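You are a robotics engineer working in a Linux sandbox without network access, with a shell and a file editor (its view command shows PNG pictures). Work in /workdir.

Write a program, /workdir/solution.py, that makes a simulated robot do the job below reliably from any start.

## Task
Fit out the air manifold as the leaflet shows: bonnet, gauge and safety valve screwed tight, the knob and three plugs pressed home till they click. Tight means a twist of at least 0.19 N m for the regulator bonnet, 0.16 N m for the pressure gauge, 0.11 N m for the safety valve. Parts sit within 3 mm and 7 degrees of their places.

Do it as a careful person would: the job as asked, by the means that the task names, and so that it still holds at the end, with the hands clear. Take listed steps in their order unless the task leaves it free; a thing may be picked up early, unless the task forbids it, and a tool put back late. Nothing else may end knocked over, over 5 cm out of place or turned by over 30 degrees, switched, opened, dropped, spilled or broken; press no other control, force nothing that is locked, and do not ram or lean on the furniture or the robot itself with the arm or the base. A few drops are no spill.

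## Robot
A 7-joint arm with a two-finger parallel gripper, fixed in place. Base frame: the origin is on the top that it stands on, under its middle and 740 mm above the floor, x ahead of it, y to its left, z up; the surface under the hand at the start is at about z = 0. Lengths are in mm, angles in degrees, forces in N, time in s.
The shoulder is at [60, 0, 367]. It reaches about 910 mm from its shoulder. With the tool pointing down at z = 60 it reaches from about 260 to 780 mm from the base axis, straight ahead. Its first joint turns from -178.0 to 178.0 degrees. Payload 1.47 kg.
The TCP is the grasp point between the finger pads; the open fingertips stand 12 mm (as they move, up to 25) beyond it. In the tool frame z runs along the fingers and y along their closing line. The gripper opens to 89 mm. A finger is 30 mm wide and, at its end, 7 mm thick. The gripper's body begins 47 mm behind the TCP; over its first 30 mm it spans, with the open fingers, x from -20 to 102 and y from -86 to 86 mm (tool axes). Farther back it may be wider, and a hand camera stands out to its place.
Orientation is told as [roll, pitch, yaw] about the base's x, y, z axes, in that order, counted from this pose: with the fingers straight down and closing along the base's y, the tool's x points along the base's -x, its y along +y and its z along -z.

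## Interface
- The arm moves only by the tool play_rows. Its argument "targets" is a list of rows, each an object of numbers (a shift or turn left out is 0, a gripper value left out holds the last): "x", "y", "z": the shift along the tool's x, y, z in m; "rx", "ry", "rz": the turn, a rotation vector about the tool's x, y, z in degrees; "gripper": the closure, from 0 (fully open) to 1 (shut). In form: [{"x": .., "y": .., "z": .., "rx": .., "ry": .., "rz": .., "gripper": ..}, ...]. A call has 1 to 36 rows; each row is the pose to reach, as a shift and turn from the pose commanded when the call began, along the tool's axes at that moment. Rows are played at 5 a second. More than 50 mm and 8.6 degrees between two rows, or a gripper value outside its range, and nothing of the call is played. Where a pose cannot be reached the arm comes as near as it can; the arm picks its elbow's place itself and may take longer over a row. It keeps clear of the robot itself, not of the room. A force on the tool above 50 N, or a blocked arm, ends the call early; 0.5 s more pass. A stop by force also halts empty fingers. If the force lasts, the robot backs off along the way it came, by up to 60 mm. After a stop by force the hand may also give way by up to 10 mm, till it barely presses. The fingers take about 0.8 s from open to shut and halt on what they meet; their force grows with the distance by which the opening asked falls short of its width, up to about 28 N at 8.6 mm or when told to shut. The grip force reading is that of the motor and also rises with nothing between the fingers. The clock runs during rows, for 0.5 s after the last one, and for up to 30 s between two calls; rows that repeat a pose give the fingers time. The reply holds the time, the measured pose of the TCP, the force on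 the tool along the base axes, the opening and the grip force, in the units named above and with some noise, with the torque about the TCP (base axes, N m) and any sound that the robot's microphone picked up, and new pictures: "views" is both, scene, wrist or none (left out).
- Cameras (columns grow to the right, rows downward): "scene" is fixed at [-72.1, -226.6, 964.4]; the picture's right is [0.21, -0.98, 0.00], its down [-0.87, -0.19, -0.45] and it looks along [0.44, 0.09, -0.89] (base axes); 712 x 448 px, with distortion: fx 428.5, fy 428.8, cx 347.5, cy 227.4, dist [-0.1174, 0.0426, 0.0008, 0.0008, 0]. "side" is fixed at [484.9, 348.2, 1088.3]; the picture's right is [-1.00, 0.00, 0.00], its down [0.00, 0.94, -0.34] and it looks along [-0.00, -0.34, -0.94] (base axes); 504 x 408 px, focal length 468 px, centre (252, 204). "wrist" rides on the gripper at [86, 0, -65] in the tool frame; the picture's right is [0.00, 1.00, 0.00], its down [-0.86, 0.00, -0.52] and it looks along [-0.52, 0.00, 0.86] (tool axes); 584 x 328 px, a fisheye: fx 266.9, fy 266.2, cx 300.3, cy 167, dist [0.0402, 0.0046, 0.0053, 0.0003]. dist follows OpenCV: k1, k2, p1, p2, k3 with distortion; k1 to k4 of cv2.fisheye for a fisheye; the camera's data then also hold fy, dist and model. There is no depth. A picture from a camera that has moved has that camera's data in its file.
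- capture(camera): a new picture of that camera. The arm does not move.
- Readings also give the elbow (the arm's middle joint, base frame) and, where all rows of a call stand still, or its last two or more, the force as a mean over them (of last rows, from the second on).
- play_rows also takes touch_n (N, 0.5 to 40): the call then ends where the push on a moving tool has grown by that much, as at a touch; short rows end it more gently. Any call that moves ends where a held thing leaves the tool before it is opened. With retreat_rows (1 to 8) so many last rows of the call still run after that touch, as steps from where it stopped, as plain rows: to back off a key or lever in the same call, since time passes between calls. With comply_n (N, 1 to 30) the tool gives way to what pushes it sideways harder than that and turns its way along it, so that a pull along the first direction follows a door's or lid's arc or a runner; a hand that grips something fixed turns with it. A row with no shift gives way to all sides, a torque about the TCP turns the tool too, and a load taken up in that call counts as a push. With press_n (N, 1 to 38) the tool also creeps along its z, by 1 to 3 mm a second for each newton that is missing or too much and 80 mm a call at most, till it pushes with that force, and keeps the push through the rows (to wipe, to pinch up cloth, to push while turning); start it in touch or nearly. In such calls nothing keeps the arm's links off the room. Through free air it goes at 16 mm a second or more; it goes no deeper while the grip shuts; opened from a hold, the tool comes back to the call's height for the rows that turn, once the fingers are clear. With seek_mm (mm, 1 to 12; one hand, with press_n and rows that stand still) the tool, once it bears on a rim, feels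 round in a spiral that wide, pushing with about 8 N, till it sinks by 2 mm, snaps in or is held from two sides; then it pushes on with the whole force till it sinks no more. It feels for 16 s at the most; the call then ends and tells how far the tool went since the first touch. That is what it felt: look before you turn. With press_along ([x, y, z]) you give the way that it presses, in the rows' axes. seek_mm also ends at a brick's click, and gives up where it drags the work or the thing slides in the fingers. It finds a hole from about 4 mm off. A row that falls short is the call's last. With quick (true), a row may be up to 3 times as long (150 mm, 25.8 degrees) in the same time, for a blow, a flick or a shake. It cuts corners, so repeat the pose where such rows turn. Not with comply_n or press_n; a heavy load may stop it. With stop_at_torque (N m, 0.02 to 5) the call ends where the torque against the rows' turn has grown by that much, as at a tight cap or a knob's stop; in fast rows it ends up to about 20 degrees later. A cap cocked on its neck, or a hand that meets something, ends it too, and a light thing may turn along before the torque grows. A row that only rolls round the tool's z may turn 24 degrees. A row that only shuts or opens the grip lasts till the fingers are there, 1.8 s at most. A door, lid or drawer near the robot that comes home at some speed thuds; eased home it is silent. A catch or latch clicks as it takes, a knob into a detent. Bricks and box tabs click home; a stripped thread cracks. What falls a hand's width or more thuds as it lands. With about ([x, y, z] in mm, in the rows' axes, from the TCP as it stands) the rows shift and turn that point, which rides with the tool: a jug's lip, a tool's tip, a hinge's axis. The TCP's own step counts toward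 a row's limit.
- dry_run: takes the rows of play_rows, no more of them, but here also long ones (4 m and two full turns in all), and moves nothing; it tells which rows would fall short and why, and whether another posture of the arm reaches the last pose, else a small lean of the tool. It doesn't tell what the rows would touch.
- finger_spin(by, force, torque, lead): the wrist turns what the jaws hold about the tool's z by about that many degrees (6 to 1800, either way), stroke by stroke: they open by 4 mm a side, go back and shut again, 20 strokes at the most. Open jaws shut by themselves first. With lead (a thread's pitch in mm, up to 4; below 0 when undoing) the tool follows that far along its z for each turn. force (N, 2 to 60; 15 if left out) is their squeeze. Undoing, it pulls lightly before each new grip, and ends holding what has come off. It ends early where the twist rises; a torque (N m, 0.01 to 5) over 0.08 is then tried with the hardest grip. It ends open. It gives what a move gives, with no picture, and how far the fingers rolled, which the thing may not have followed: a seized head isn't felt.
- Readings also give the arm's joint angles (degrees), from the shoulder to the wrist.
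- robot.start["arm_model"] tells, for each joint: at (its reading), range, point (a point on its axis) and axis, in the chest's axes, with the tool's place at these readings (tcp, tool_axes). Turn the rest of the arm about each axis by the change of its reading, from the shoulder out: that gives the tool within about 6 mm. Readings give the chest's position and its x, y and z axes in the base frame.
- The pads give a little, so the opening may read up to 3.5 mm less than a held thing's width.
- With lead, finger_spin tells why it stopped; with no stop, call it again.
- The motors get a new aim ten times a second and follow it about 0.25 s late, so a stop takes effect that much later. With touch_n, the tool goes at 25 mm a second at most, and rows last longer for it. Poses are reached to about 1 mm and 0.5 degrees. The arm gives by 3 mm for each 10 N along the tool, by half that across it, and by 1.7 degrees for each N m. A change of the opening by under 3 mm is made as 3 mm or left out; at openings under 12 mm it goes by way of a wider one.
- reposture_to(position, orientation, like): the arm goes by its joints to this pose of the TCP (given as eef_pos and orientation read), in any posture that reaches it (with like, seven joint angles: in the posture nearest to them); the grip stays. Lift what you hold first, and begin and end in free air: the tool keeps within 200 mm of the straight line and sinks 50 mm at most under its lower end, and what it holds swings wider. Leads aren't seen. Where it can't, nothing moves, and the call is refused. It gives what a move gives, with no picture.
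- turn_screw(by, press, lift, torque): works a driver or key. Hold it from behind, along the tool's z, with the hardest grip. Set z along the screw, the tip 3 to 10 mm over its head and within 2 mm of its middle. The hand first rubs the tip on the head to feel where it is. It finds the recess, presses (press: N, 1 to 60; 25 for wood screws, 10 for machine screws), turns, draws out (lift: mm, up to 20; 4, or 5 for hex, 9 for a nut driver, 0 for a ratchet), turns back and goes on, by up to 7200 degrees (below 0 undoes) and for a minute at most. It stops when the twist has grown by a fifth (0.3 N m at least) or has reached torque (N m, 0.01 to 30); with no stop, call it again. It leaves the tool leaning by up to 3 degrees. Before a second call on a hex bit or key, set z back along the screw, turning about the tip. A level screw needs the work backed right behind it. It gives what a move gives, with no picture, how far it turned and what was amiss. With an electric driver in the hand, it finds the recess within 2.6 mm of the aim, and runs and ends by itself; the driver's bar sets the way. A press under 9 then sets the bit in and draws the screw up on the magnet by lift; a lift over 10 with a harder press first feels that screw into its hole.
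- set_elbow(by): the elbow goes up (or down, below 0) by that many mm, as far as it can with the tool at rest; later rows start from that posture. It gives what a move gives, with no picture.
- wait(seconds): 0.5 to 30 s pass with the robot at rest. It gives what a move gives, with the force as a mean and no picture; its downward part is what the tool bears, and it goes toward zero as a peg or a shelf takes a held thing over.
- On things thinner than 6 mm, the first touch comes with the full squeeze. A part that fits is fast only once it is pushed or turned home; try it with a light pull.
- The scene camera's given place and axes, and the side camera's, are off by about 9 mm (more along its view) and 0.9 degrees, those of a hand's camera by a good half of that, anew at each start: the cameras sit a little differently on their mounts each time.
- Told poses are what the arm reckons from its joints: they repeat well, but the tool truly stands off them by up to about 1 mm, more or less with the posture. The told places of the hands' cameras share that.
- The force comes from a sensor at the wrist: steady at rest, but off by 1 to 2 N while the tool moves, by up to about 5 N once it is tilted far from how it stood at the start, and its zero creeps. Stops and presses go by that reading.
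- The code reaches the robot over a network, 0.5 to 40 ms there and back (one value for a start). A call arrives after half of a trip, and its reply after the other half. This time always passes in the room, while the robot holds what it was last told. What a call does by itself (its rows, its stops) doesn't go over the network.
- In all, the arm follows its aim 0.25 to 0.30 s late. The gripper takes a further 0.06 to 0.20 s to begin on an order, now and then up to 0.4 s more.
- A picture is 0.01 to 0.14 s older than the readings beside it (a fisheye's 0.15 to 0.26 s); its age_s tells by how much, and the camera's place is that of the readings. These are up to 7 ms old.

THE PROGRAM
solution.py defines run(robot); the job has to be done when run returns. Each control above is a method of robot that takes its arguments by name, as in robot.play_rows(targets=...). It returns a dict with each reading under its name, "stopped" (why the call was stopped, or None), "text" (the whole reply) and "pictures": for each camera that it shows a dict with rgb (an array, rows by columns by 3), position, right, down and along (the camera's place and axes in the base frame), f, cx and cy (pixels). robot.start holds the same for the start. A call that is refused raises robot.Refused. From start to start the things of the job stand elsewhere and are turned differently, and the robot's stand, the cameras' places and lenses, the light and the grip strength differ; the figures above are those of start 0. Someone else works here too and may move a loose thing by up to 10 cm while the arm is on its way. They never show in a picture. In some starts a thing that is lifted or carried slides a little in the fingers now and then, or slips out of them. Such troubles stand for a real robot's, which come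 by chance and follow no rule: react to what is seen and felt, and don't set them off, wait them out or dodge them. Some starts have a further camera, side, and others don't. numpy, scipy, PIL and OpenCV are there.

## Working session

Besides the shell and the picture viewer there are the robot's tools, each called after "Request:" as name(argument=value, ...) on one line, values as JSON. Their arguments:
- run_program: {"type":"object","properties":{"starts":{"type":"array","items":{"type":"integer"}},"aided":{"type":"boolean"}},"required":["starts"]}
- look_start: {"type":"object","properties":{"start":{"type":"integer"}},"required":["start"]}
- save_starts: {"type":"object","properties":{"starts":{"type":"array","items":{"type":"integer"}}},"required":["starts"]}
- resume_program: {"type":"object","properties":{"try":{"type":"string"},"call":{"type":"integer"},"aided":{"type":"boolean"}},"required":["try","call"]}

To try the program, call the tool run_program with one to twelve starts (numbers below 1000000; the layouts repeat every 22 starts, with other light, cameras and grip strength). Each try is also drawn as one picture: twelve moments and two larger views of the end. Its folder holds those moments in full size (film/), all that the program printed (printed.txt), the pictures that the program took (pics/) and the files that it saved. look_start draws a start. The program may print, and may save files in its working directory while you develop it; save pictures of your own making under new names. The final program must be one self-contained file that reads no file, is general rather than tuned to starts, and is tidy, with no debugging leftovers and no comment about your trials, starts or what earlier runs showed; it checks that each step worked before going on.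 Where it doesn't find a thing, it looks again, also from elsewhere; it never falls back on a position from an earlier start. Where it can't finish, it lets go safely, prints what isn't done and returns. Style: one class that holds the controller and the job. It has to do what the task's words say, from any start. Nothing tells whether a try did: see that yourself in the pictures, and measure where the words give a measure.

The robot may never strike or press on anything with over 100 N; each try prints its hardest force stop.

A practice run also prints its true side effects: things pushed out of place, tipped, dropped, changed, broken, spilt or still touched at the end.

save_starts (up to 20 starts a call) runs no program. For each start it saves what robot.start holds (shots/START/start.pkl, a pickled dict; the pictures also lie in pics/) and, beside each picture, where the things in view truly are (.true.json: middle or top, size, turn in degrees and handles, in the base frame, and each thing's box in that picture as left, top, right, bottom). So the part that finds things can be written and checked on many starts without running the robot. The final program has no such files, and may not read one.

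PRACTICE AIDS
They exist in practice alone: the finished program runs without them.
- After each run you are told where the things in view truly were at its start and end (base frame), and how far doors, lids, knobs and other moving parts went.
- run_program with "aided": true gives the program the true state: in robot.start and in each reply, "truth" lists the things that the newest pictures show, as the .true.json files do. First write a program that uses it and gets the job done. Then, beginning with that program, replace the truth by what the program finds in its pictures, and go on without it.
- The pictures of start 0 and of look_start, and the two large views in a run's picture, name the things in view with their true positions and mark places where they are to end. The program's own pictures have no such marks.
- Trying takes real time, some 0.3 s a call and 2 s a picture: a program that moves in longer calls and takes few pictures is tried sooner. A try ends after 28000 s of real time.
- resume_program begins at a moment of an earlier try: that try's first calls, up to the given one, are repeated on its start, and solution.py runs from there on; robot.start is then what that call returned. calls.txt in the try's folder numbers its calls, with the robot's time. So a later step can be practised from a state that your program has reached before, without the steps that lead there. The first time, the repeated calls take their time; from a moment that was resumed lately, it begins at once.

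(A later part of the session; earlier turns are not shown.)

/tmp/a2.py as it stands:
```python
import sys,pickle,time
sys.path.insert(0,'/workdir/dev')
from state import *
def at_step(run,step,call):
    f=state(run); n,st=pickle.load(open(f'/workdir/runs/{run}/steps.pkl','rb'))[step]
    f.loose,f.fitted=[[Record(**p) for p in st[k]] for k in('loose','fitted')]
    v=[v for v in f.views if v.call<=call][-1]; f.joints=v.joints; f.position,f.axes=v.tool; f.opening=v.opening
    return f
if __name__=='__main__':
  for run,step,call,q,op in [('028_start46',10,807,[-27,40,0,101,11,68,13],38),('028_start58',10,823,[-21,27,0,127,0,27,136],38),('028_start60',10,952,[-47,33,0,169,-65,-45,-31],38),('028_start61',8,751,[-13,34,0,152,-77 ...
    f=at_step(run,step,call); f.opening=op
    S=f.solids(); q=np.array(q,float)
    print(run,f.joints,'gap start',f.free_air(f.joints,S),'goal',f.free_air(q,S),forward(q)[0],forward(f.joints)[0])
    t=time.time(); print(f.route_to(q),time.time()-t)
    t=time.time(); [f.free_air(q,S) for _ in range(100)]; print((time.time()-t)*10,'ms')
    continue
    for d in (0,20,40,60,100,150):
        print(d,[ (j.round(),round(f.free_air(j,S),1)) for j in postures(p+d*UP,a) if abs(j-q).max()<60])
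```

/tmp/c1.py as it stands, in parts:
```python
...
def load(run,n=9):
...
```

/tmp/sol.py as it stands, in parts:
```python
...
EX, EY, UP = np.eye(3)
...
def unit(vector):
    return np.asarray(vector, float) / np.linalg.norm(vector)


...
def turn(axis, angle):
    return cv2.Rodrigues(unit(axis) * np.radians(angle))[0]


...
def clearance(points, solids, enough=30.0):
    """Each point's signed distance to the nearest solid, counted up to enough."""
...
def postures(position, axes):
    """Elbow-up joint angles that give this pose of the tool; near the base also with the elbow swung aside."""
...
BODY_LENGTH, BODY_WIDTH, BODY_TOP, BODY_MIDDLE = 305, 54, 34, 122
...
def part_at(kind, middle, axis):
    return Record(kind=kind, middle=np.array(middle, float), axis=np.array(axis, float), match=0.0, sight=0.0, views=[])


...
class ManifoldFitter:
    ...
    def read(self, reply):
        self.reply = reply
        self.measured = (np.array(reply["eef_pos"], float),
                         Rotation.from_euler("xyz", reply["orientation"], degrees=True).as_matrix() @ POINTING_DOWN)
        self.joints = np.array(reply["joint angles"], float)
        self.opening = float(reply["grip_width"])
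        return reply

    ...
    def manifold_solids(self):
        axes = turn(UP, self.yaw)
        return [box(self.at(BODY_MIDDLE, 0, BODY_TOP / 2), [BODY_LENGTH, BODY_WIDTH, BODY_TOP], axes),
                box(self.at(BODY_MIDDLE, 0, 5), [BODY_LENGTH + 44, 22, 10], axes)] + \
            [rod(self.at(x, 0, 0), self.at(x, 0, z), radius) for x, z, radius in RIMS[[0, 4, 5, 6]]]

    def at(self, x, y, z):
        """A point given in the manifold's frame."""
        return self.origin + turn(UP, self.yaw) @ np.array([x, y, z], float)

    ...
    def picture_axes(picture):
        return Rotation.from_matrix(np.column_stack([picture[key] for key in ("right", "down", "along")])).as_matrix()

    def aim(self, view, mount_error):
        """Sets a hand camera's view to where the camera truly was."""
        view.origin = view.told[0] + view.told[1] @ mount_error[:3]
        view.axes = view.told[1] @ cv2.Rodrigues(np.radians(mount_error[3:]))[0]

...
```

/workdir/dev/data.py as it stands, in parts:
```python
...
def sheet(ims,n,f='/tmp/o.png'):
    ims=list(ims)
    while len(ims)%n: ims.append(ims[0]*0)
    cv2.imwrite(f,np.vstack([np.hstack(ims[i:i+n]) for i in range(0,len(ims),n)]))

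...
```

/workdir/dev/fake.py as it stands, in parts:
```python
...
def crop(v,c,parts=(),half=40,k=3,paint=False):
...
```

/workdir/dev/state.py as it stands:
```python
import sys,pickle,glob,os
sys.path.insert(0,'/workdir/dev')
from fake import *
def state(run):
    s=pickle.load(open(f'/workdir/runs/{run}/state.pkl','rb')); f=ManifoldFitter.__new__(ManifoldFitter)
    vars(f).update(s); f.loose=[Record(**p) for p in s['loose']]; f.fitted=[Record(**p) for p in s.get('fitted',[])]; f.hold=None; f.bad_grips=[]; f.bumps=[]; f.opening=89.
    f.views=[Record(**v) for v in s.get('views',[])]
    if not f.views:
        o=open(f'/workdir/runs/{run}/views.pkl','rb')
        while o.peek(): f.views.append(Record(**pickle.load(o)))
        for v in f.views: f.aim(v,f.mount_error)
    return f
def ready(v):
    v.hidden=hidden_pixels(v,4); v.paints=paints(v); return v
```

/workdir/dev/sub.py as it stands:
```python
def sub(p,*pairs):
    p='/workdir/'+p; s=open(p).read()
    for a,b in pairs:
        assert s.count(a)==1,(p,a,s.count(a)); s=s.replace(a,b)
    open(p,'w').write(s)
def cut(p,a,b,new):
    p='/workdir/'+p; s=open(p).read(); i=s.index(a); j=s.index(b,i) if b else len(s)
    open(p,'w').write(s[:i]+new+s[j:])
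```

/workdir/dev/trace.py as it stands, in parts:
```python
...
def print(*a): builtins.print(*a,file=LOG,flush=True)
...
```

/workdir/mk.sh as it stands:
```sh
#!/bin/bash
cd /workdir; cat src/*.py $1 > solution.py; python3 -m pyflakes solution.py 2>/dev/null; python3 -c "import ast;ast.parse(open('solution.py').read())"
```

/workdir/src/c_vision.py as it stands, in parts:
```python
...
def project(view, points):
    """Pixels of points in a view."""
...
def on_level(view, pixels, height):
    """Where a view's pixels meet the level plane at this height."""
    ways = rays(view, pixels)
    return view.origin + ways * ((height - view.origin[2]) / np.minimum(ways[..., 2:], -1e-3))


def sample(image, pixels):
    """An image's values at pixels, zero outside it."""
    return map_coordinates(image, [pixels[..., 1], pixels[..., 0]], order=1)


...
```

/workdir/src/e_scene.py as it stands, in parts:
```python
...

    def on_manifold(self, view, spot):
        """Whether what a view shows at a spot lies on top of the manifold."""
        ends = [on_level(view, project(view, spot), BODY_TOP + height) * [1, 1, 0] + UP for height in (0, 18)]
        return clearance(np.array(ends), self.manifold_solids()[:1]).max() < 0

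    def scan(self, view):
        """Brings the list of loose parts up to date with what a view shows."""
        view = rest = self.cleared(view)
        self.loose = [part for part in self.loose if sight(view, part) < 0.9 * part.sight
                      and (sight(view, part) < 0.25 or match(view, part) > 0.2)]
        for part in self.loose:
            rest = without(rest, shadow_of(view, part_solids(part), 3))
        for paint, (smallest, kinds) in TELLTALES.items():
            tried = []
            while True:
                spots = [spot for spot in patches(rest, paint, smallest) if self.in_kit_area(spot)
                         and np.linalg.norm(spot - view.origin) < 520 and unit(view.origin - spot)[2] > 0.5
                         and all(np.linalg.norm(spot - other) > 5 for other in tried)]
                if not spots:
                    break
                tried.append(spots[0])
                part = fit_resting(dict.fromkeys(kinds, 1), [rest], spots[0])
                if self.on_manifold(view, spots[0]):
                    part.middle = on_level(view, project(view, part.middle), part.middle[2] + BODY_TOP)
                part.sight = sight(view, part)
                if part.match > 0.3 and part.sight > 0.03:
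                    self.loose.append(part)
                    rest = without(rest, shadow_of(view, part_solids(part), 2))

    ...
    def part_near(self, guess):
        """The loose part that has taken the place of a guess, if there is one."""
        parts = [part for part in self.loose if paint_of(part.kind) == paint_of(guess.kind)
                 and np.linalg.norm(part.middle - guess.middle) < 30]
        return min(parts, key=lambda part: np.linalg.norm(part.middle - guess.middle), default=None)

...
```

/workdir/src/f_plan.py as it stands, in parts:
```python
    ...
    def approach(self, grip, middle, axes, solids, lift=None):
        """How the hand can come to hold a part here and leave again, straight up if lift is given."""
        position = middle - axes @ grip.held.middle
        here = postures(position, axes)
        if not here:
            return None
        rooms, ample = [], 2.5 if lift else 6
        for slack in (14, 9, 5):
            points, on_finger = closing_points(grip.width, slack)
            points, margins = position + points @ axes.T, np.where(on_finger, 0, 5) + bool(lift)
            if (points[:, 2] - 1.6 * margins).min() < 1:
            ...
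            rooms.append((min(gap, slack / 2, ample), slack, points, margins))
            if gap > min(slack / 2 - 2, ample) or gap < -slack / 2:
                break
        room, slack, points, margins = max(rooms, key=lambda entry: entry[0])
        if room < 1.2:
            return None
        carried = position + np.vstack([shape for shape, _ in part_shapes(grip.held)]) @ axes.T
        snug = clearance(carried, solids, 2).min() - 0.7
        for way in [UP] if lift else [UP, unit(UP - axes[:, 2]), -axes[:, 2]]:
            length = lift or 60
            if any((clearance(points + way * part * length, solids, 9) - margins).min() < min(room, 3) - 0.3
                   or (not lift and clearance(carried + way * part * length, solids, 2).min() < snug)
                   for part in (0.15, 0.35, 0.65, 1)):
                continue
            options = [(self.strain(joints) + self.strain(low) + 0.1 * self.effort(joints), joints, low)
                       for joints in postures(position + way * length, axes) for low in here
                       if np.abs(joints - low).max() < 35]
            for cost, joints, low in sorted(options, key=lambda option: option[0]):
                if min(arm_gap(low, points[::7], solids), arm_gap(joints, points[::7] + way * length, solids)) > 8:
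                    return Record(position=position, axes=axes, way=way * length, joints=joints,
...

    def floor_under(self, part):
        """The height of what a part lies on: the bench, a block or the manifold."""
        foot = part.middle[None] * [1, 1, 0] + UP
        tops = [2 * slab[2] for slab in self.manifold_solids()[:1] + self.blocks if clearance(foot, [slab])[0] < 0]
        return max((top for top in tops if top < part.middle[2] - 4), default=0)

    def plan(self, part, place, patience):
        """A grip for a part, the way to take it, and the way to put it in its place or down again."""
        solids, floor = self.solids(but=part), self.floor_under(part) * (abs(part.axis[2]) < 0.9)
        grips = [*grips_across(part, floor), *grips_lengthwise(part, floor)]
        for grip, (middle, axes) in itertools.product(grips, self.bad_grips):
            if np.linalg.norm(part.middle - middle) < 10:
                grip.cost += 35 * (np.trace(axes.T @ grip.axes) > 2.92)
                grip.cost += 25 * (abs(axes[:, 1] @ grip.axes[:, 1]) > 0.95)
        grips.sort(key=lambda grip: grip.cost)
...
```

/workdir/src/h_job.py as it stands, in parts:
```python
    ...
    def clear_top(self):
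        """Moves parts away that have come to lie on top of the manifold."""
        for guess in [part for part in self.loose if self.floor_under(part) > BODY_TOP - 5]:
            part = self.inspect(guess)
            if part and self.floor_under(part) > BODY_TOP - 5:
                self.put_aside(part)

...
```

```bash
cd /workdir; python3 - <<'E'
import sys; sys.path.insert(0,'dev')
from sub import *
sub('src/f_plan.py',
('''        for way in [UP] if lift else [UP, unit(UP - axes[:, 2]), -axes[:, 2]]:''',
'''        in_hole = lift or snug < -4
        for way in [UP] if in_hole else [UP, unit(UP - axes[:, 2]), -axes[:, 2]]:'''),
('or (not lift and clearance(carried','or (not in_hole and clearance(carried'))
E
cat > /tmp/c7.py <<'E'
import sys,json,glob; sys.path.insert(0,'/workdir/dev'); sys.path.insert(0,'/tmp')
from a2 import *
f=at_step('042_start1011',10,900); P=np.array([405,33,35.])
for z in (25,26.4,27,28.5):
    p=part_at('plug',[404.9,32.6,z],UP); f.loose=[p]
    try: g,a,b=f.plan(p,f.at(255,0,0),100); print(z,g.slant,b.final)
    except RuntimeError as e: print(z,e)
f.loose=[]
F=sorted(glob.glob('/workdir/runs/040_start1011/pics/*wrist.json'),key=lambda p:int(p.split('/')[-1].split('_')[0])); print(len(F))
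tiles=[]
for p in F[-48:]:
    j=json.load(open(p)); j['rgb']=cv2.imread(p[:-4]+'png')[...,::-1]
    axes=f.picture_axes(j); T=axes@f.told_mount[1].T; pos=np.array(j['position'])-axes@f.told_mount[0]
    q=postures(pos,T); q=min(q,key=f.strain) if q else np.array([0,0,0,90,0,90,0.])
    v=Record(rgb=j['rgb'],told=(np.array(j['position'],float),axes),focal=np.array([j['f'],j['fy']]),centre=np.array([j['cx'],j['cy']]),dist=j['dist'],fisheye=True,tool=(pos,T),joints=q,opening=0.)
    f.aim(v,f.mount_error); ready(v); px=project(v,P)
    if sample((~v.hidden).astype(np.float32),px[None])[0]<.5 or np.linalg.norm(v.origin-P)>450: continue
    f.loose=[]; f.scan(v); n=p.split('/')[-1][:4]
    print(n,int(np.linalg.norm(v.origin-P)),'aim',on_level(v,v.centre,15)[:2].round(),[(o.kind,o.middle.round().tolist(),round(float(o.axis[2]),1),round(float(o.match),2)) for o in f.loose if np.linalg.norm(o.middle-P)<70])
    im=crop(v,P,half=45,k=2); cv2.putText(im,n,(2,14),0,.5,(255,255,255)); tiles.append(im)
sheet(tiles[:28],7)
E
python3 /tmp/c7.py
```

```text
25 -20 True
26.4 -20 True
27 -20 True
28.5 -10 True
117
829_ 175 aim [417.  51.] [('plug', [420.0, 48.0, 9.0], 0.0, 0.82)]
832_ 185 aim [416.  50.] [('plug', [411.0, 18.0, 9.0], 0.0, 0.68)]
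835_ 188 aim [420.  47.] [('plug', [383.0, 48.0, 9.0], 0.0, 0.76)]
838_ 191 aim [381.  48.] [('plug', [426.0, 47.0, 9.0], 0.0, 0.82)]
842_ 187 aim [386.  50.] [('valve', [386.0, 14.0, 12.0], -0.1, 0.49)]
847_ 203 aim [386.  13.] [('valve', [411.0, 51.0, 12.0], -0.1, 0.45)]
850_ 174 aim [389.  15.] [('plug', [388.0, 18.0, 9.0], 0.0, 0.7)]
853_ 188 aim [389.  18.] [('plug', [389.0, 55.0, 9.0], 0.0, 0.75)]
857_ 189 aim [388.  20.] [('valve', [427.0, 17.0, 12.0], -0.1, 0.53)]
860_ 265 aim [390.  12.] [('plug', [403.0, 42.0, 9.0], 0.0, 0.38)]
863_ 191 aim [405.  44.] [('plug', [389.0, 11.0, 9.0], 0.0, 0.61)]
867_ 185 aim [400.  42.] [('plug', [423.0, 48.0, 9.0], 0.0, 0.82)]
870_ 185 aim [420.  49.] [('plug', [411.0, 19.0, 9.0], 0.0, 0.65)]
873_ 190 aim [424.  47.] [('plug', [380.0, 45.0, 9.0], 0.0, 0.74)]
876_ 194 aim [378.  43.] [('plug', [426.0, 48.0, 9.0], 0.0, 0.83)]
880_ 184 aim [383.  46.] [('plug', [392.0, 11.0, 9.0], 0.0, 0.74)]
884_ 202 aim [389.  12.] [('plug', [425.0, 53.0, 9.0], 0.0, 0.72)]
887_ 175 aim [393.  14.] [('plug', [387.0, 19.0, 9.0], 0.0, 0.69)]
890_ 187 aim [389.  18.] [('plug', [391.0, 56.0, 9.0], 0.0, 0.75)]
894_ 189 aim [388.  20.] [('valve', [426.0, 16.0, 12.0], -0.1, 0.54)]
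898_ 265 aim [394.  10.] [('plug', [401.0, 41.0, 9.0], 0.0, 0.39)]
901_ 191 aim [407.  45.] [('plug', [384.0, 15.0, 9.0], 0.0, 0.62)]
905_ 184 aim [401.  43.] [('plug', [423.0, 48.0, 9.0], 0.0, 0.82)]
908_ 185 aim [421.  50.] [('plug', [410.0, 18.0, 9.0], 0.0, 0.66)]
911_ 190 aim [424.  47.] [('plug', [380.0, 46.0, 9.0], 0.0, 0.76)]
914_ 194 aim [378.  43.] [('plug', [427.0, 47.0, 9.0], 0.0, 0.83)]
918_ 184 aim [383.  46.] [('plug', [389.0, 14.0, 9.0], 0.0, 0.76)]
922_ 202 aim [386.  14.] [('valve', [411.0, 52.0, 12.0], -0.1, 0.45)]
925_ 175 aim [390.  16.] [('plug', [388.0, 18.0, 9.0], 0.0, 0.7)]
928_ 188 aim [390.  17.] [('plug', [389.0, 55.0, 9.0], 0.0, 0.75)]
932_ 189 aim [389.  20.] [('valve', [426.0, 16.0, 12.0], -0.1, 0.54)]
935_ 265 aim [390.  13.] [('plug', [404.0, 42.0, 9.0], 0.0, 0.39)]
938_ 189 aim [405.  43.] [('plug', [389.0, 12.0, 9.0], 0.0, 0.66)]
942_ 185 aim [399.  41.] [('plug', [423.0, 48.0, 9.0], 0.0, 0.82)]
945_ 185 aim [421.  50.] [('plug', [411.0, 18.0, 9.0], 0.0, 0.66)]
948_ 190 aim [425.  47.] [('plug', [380.0, 45.0, 9.0], 0.0, 0.75)]
955_ 405 aim [227. -95.] [('plug', [434.0, 46.0, 9.0], 0.0, 0.82)]
960_ 305 aim [432. 112.] [('plug', [399.0, 19.0, 9.0], 0.0, 0.5)]
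977_ 169 aim [380.   7.] [('plug', [389.0, 22.0, 9.0], 0.0, 0.67)]
983_ 186 aim [388.  23.] [('plug', [419.0, 26.0, 9.0], 0.0, 0.69)]
986_ 201 aim [399.  30.] [('plug', [388.0, 17.0, 9.0], 0.0, 0.71)]
989_ 202 aim [410.  39.] [('valve', [420.0, 53.0, 12.0], -0.1, 0.54)]
993_ 151 aim [404.  91.] [('plug', [408.0, 63.0, 9.0], 0.0, 0.9)]
```

View /tmp/o.png

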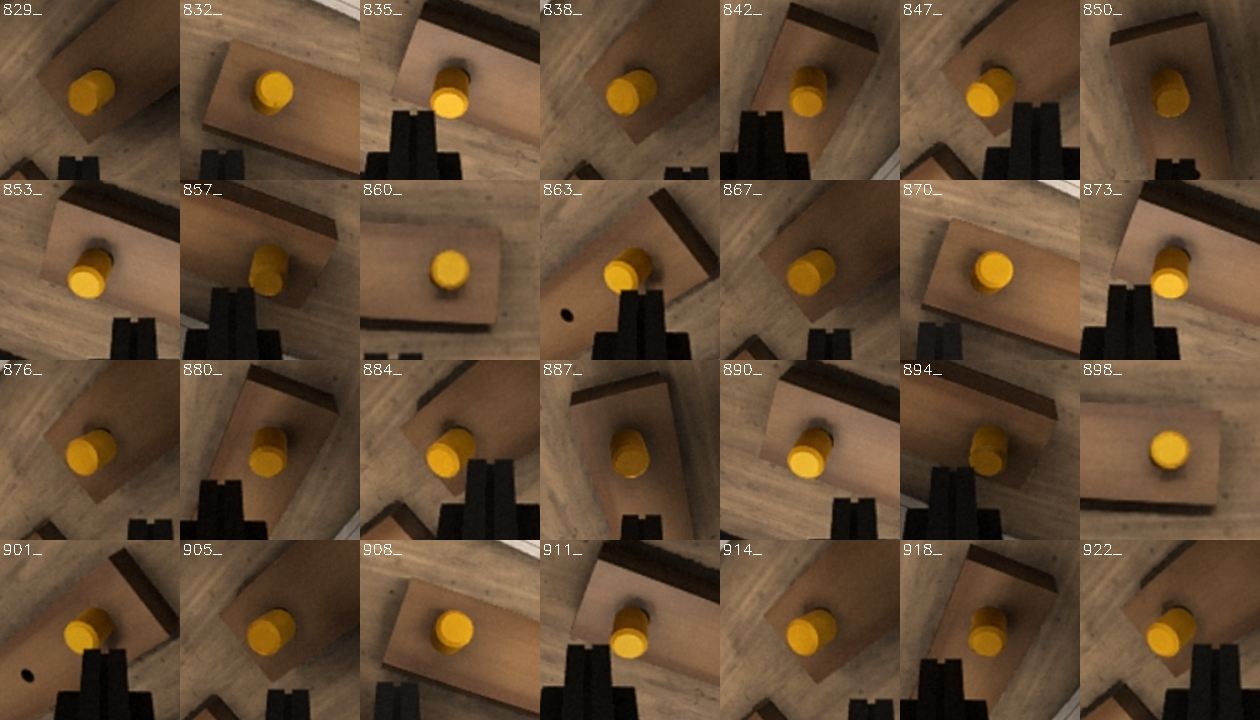

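```bash
cd /workdir; python3 - <<'E'
import sys; sys.path.insert(0,'dev')
from sub import *
cut('src/e_scene.py','    def on_manifold(self, view, spot):','    def scan(','''    def slabs(self):
        """The things that a part may lie on, each with the height of its top."""
        return [(self.manifold_solids()[0], BODY_TOP)] + [(block, 2 * block[5]) for block in self.blocks]

    def floor_seen(self, view, spot):
        """The height of what a thing lies on that a view shows at this spot."""
        for slab, top in self.slabs():
            ends = [on_level(view, project(view, spot), top + height) * [1, 1, 0] + UP for height in (0, 18)]
            if clearance(np.array(ends), [slab]).max() < 0:
                return top
        return 0

    def floor_under(self, part):
        """The height of what a part lies on."""
        foot = part.middle[None] * [1, 1, 0] + UP
        tops = [top for slab, top in self.slabs() if top < part.middle[2] - 4 and clearance(foot, [slab])[0] < 0]
        return max(tops, default=0)

''')
cut('src/f_plan.py','    def floor_under(self, part):','    def plan(','')
sub('src/e_scene.py',
('''                if self.on_manifold(view, spots[0]):
                    part.middle = on_level(view, project(view, part.middle), part.middle[2] + BODY_TOP)
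''','''                height = part.middle[2] + self.floor_seen(view, spots[0])
                part.middle = on_level(view, project(view, part.middle), height)
'''),
('and np.linalg.norm(part.middle - guess.middle) < 30]','and np.linalg.norm(part.middle - guess.middle) < 45]'))
s=open('src/h_job.py').read().replace('self.floor_under(part) > BODY_TOP - 5','self.floor_under(part) == BODY_TOP'); open('src/h_job.py','w').write(s)
E
./mk.sh; python3 /tmp/c7.py | cut -c1-100 | sed -n '6,16p;42,50p'; cat > /tmp/c8.py <<'E'
import sys; sys.path.insert(0,'/workdir/dev'); sys.path.insert(0,'/tmp')
from a2 import *
for step in (0,8):
    f=at_step('042_start1006',step,800); r=np.random.default_rng(0); R=turn(UP,f.yaw)
    p=min(f.loose,key=lambda p:np.linalg.norm(p.middle-[360,212,9])); m,a=p.middle.copy(),p.axis.copy()
    print(step,((m-f.origin)@R).round(1),(a@R).round(2),[(o.kind,((o.middle-f.origin)@R).round().tolist()) for o in f.loose if o is not p and np.linalg.norm(o.middle-m)<90],[((b[:3]-f.origin)@R).round() for b in f.blocks])
    out=[]
    for _ in range(10):
        p.middle=m+[*r.normal(0,0.8,2),0]; p.axis=turn(UP,r.normal(0,2.5))@a
        try: g,pk,d=f.plan(p,f.at(175,0,0) if step else None,100); out.append((g.slant,int(g.width),int(pk.cost)))
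        except RuntimeError: out.append('-')
    print(out)
E
python3 /tmp/c8.py
```

```text
829_ 175 aim [417.  51.] [('plug', [410.0, 39.0, 33.0], 0.0, 0.82)]
832_ 185 aim [416.  50.] [('plug', [408.0, 26.0, 33.0], 0.0, 0.68)]
835_ 188 aim [420.  47.] [('plug', [397.0, 39.0, 33.0], 0.0, 0.76)]
838_ 191 aim [381.  48.] [('plug', [411.0, 38.0, 33.0], 0.0, 0.82)]
842_ 187 aim [386.  50.] [('valve', [396.0, 28.0, 36.0], -0.1, 0.49)]
847_ 203 aim [386.  13.] [('valve', [398.0, 36.0, 36.0], -0.1, 0.45)]
850_ 174 aim [389.  15.] [('plug', [398.0, 27.0, 33.0], 0.0, 0.7)]
853_ 188 aim [389.  18.] [('plug', [399.0, 41.0, 33.0], 0.0, 0.75)]
857_ 189 aim [388.  20.] [('valve', [412.0, 27.0, 36.0], -0.1, 0.53)]
860_ 265 aim [390.  12.] [('plug', [402.0, 40.0, 33.0], 0.0, 0.38)]
863_ 191 aim [405.  44.] [('plug', [401.0, 25.0, 33.0], 0.0, 0.61)]
955_ 405 aim [227. -95.] [('plug', [412.0, 35.0, 33.0], 0.0, 0.82)]
960_ 305 aim [432. 112.] [('plug', [401.0, 26.0, 33.0], 0.0, 0.5)]
977_ 169 aim [380.   7.] [('plug', [397.0, 29.0, 33.0], 0.0, 0.67)]
983_ 186 aim [388.  23.] [('plug', [411.0, 30.0, 33.0], 0.0, 0.69)]
986_ 201 aim [399.  30.] [('plug', [399.0, 28.0, 33.0], 0.0, 0.71)]
989_ 202 aim [410.  39.] [('valve', [409.0, 42.0, 36.0], -0.1, 0.54)]
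993_ 151 aim [404.  91.] [('plug', [407.0, 39.0, 33.0], 0.0, 0.9)]
0 [220.1  44.5   9.7] [ 0.78 -0.63  0.  ] [] [array([255., 123.,  13.]), array([-26., 122.,  10.])]
[(None, 40, 47), (None, 40, 49), (-100, 18, 49), (None, 40, 58), '-', (None, 40, 59), (None, 40, 59), (None, 40, 43), (-100, 18, 46), (None, 40, 55)]
8 [220.1  44.5   9.7] [ 0.78 -0.63  0.  ] [] [array([255., 123.,  13.]), array([-26., 122.,  10.])]
[(None, 40, 47), (None, 40, 49), (-100, 18, 49), (None, 40, 58), '-', (None, 40, 59), (None, 40, 59), (-100, 18, 48), (-100, 18, 46), (None, 40, 55)]
```

```bash
cd /workdir; cat > /tmp/c9.py <<'E'
import sys; sys.path.insert(0,'/workdir/dev'); sys.path.insert(0,'/tmp')
from a2 import *
for step in (0,1,3):
    f=at_step('042_start1006',step,84); print(step,[(o.kind,o.middle.round().tolist(),round(float(o.match),2)) for o in f.loose])
f=at_step('042_start1006',0,84); print(f.joints)
p=min(f.loose,key=lambda p:np.linalg.norm(p.middle-[360,212,9])); print(p.middle,p.axis)
try: print(f.plan(p,None,100)[0].slant)
except RuntimeError as e: print(e)
V=[ready(v) for v in f.views if 60<v.call<=84]
sheet([crop(v,[352,195,9],f.loose,half=70,k=2) for v in V],3)
E
python3 /tmp/c9.py; grep -n "seat" runs/042_start1006/log.txt | head -3 | cut -c1-220
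```

```text
0 [('plug', [360.0, 8.0, 9.0], 0.85), ('spring', [560.0, 397.0, 14.0], 0.87), ('poppet', [723.0, 328.0, 18.0], 0.67), ('gauge', [453.0, 540.0, 20.0], 0.93), ('piston', [561.0, 564.0, 13.0], 0.94), ('bonnet', [279.0, 430.0, 22.0], 0.92), ('plug', [360.0, 212.0, 9.0], 0.8), ('knob', [116.0, 356.0, 10.0], 1.0), ('valve', [371.0, 413.0, 12.0], 1.0), ('plug', [230.0, 100.0, 9.0], 0.91), ('seat', [314.0, 357.0, 9.0], 1.0)]
1 [('plug', [360.0, 8.0, 9.0], 0.85), ('spring', [560.0, 397.0, 14.0], 0.87), ('gauge', [453.0, 540.0, 20.0], 0.93), ('piston', [561.0, 564.0, 13.0], 0.94), ('bonnet', [279.0, 430.0, 22.0], 0.92), ('plug', [360.0, 212.0, 9.0], 0.8), ('valve', [371.0, 413.0, 12.0], 1.0), ('plug', [230.0, 100.0, 9.0], 0.91), ('seat', [314.0, 356.0, 9.0], 0.66), ('knob', [116.0, 357.0, 10.0], 0.91)]
3 [('plug', [360.0, 8.0, 9.0], 0.85), ('bonnet', [279.0, 430.0, 22.0], 0.92), ('plug', [360.0, 212.0, 9.0], 0.8), ('valve', [371.0, 413.0, 12.0], 1.0), ('plug', [230.0, 100.0, 9.0], 0.91), ('seat', [314.0, 356.0, 9.0], 0.66), ('gauge', [453.0, 540.0, 20.0], 0.86), ('knob', [116.0, 357.0, 10.0], 0.91)]
[ 80.3  24.3   2.4 156.4  93.2 -37.6  55.8]
[360.02 212.11   9.  ] [-0.99 -0.11  0.  ]
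None
30:#141 t206 plan(<seat [337.8 168.4   9. ] ax[  0   0 100] m0.88> [483.9 399.5  -0.7] 100) RAISED RuntimeError('no grip fits the seat')
31:#141-141 t206 hemmed_in(<seat [339.2 166.3   9. ] ax[  0   0 100] m0.88> [337.8 168.4   9. ] 3) -> True
32:TRUE [340.0, 166.0, 9.0] d[-0.3  0.1  0. ] tilt 0 #141-149 t221 inspect(<seat [339.2 165.7   9. ] ax[  0   0 100] m0.89>) -> <seat [339.7 166.1   9. ] ax[  0   0 100] m0.75>
```

View /tmp/o.png

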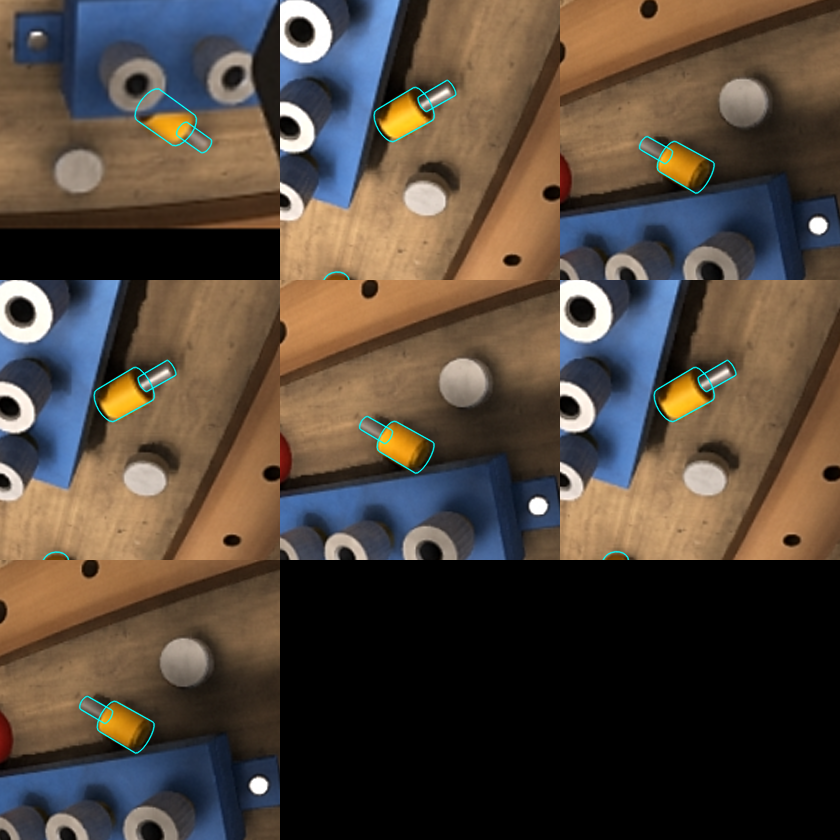

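```bash
cd /workdir && ./mk.sh && wc -l solution.py && awk 'length>120' src/*.py | head && grep -n "truth\|open(\|\.json\|savefig\|imwrite" solution.py | head
```

```text
1811 solution.py
```

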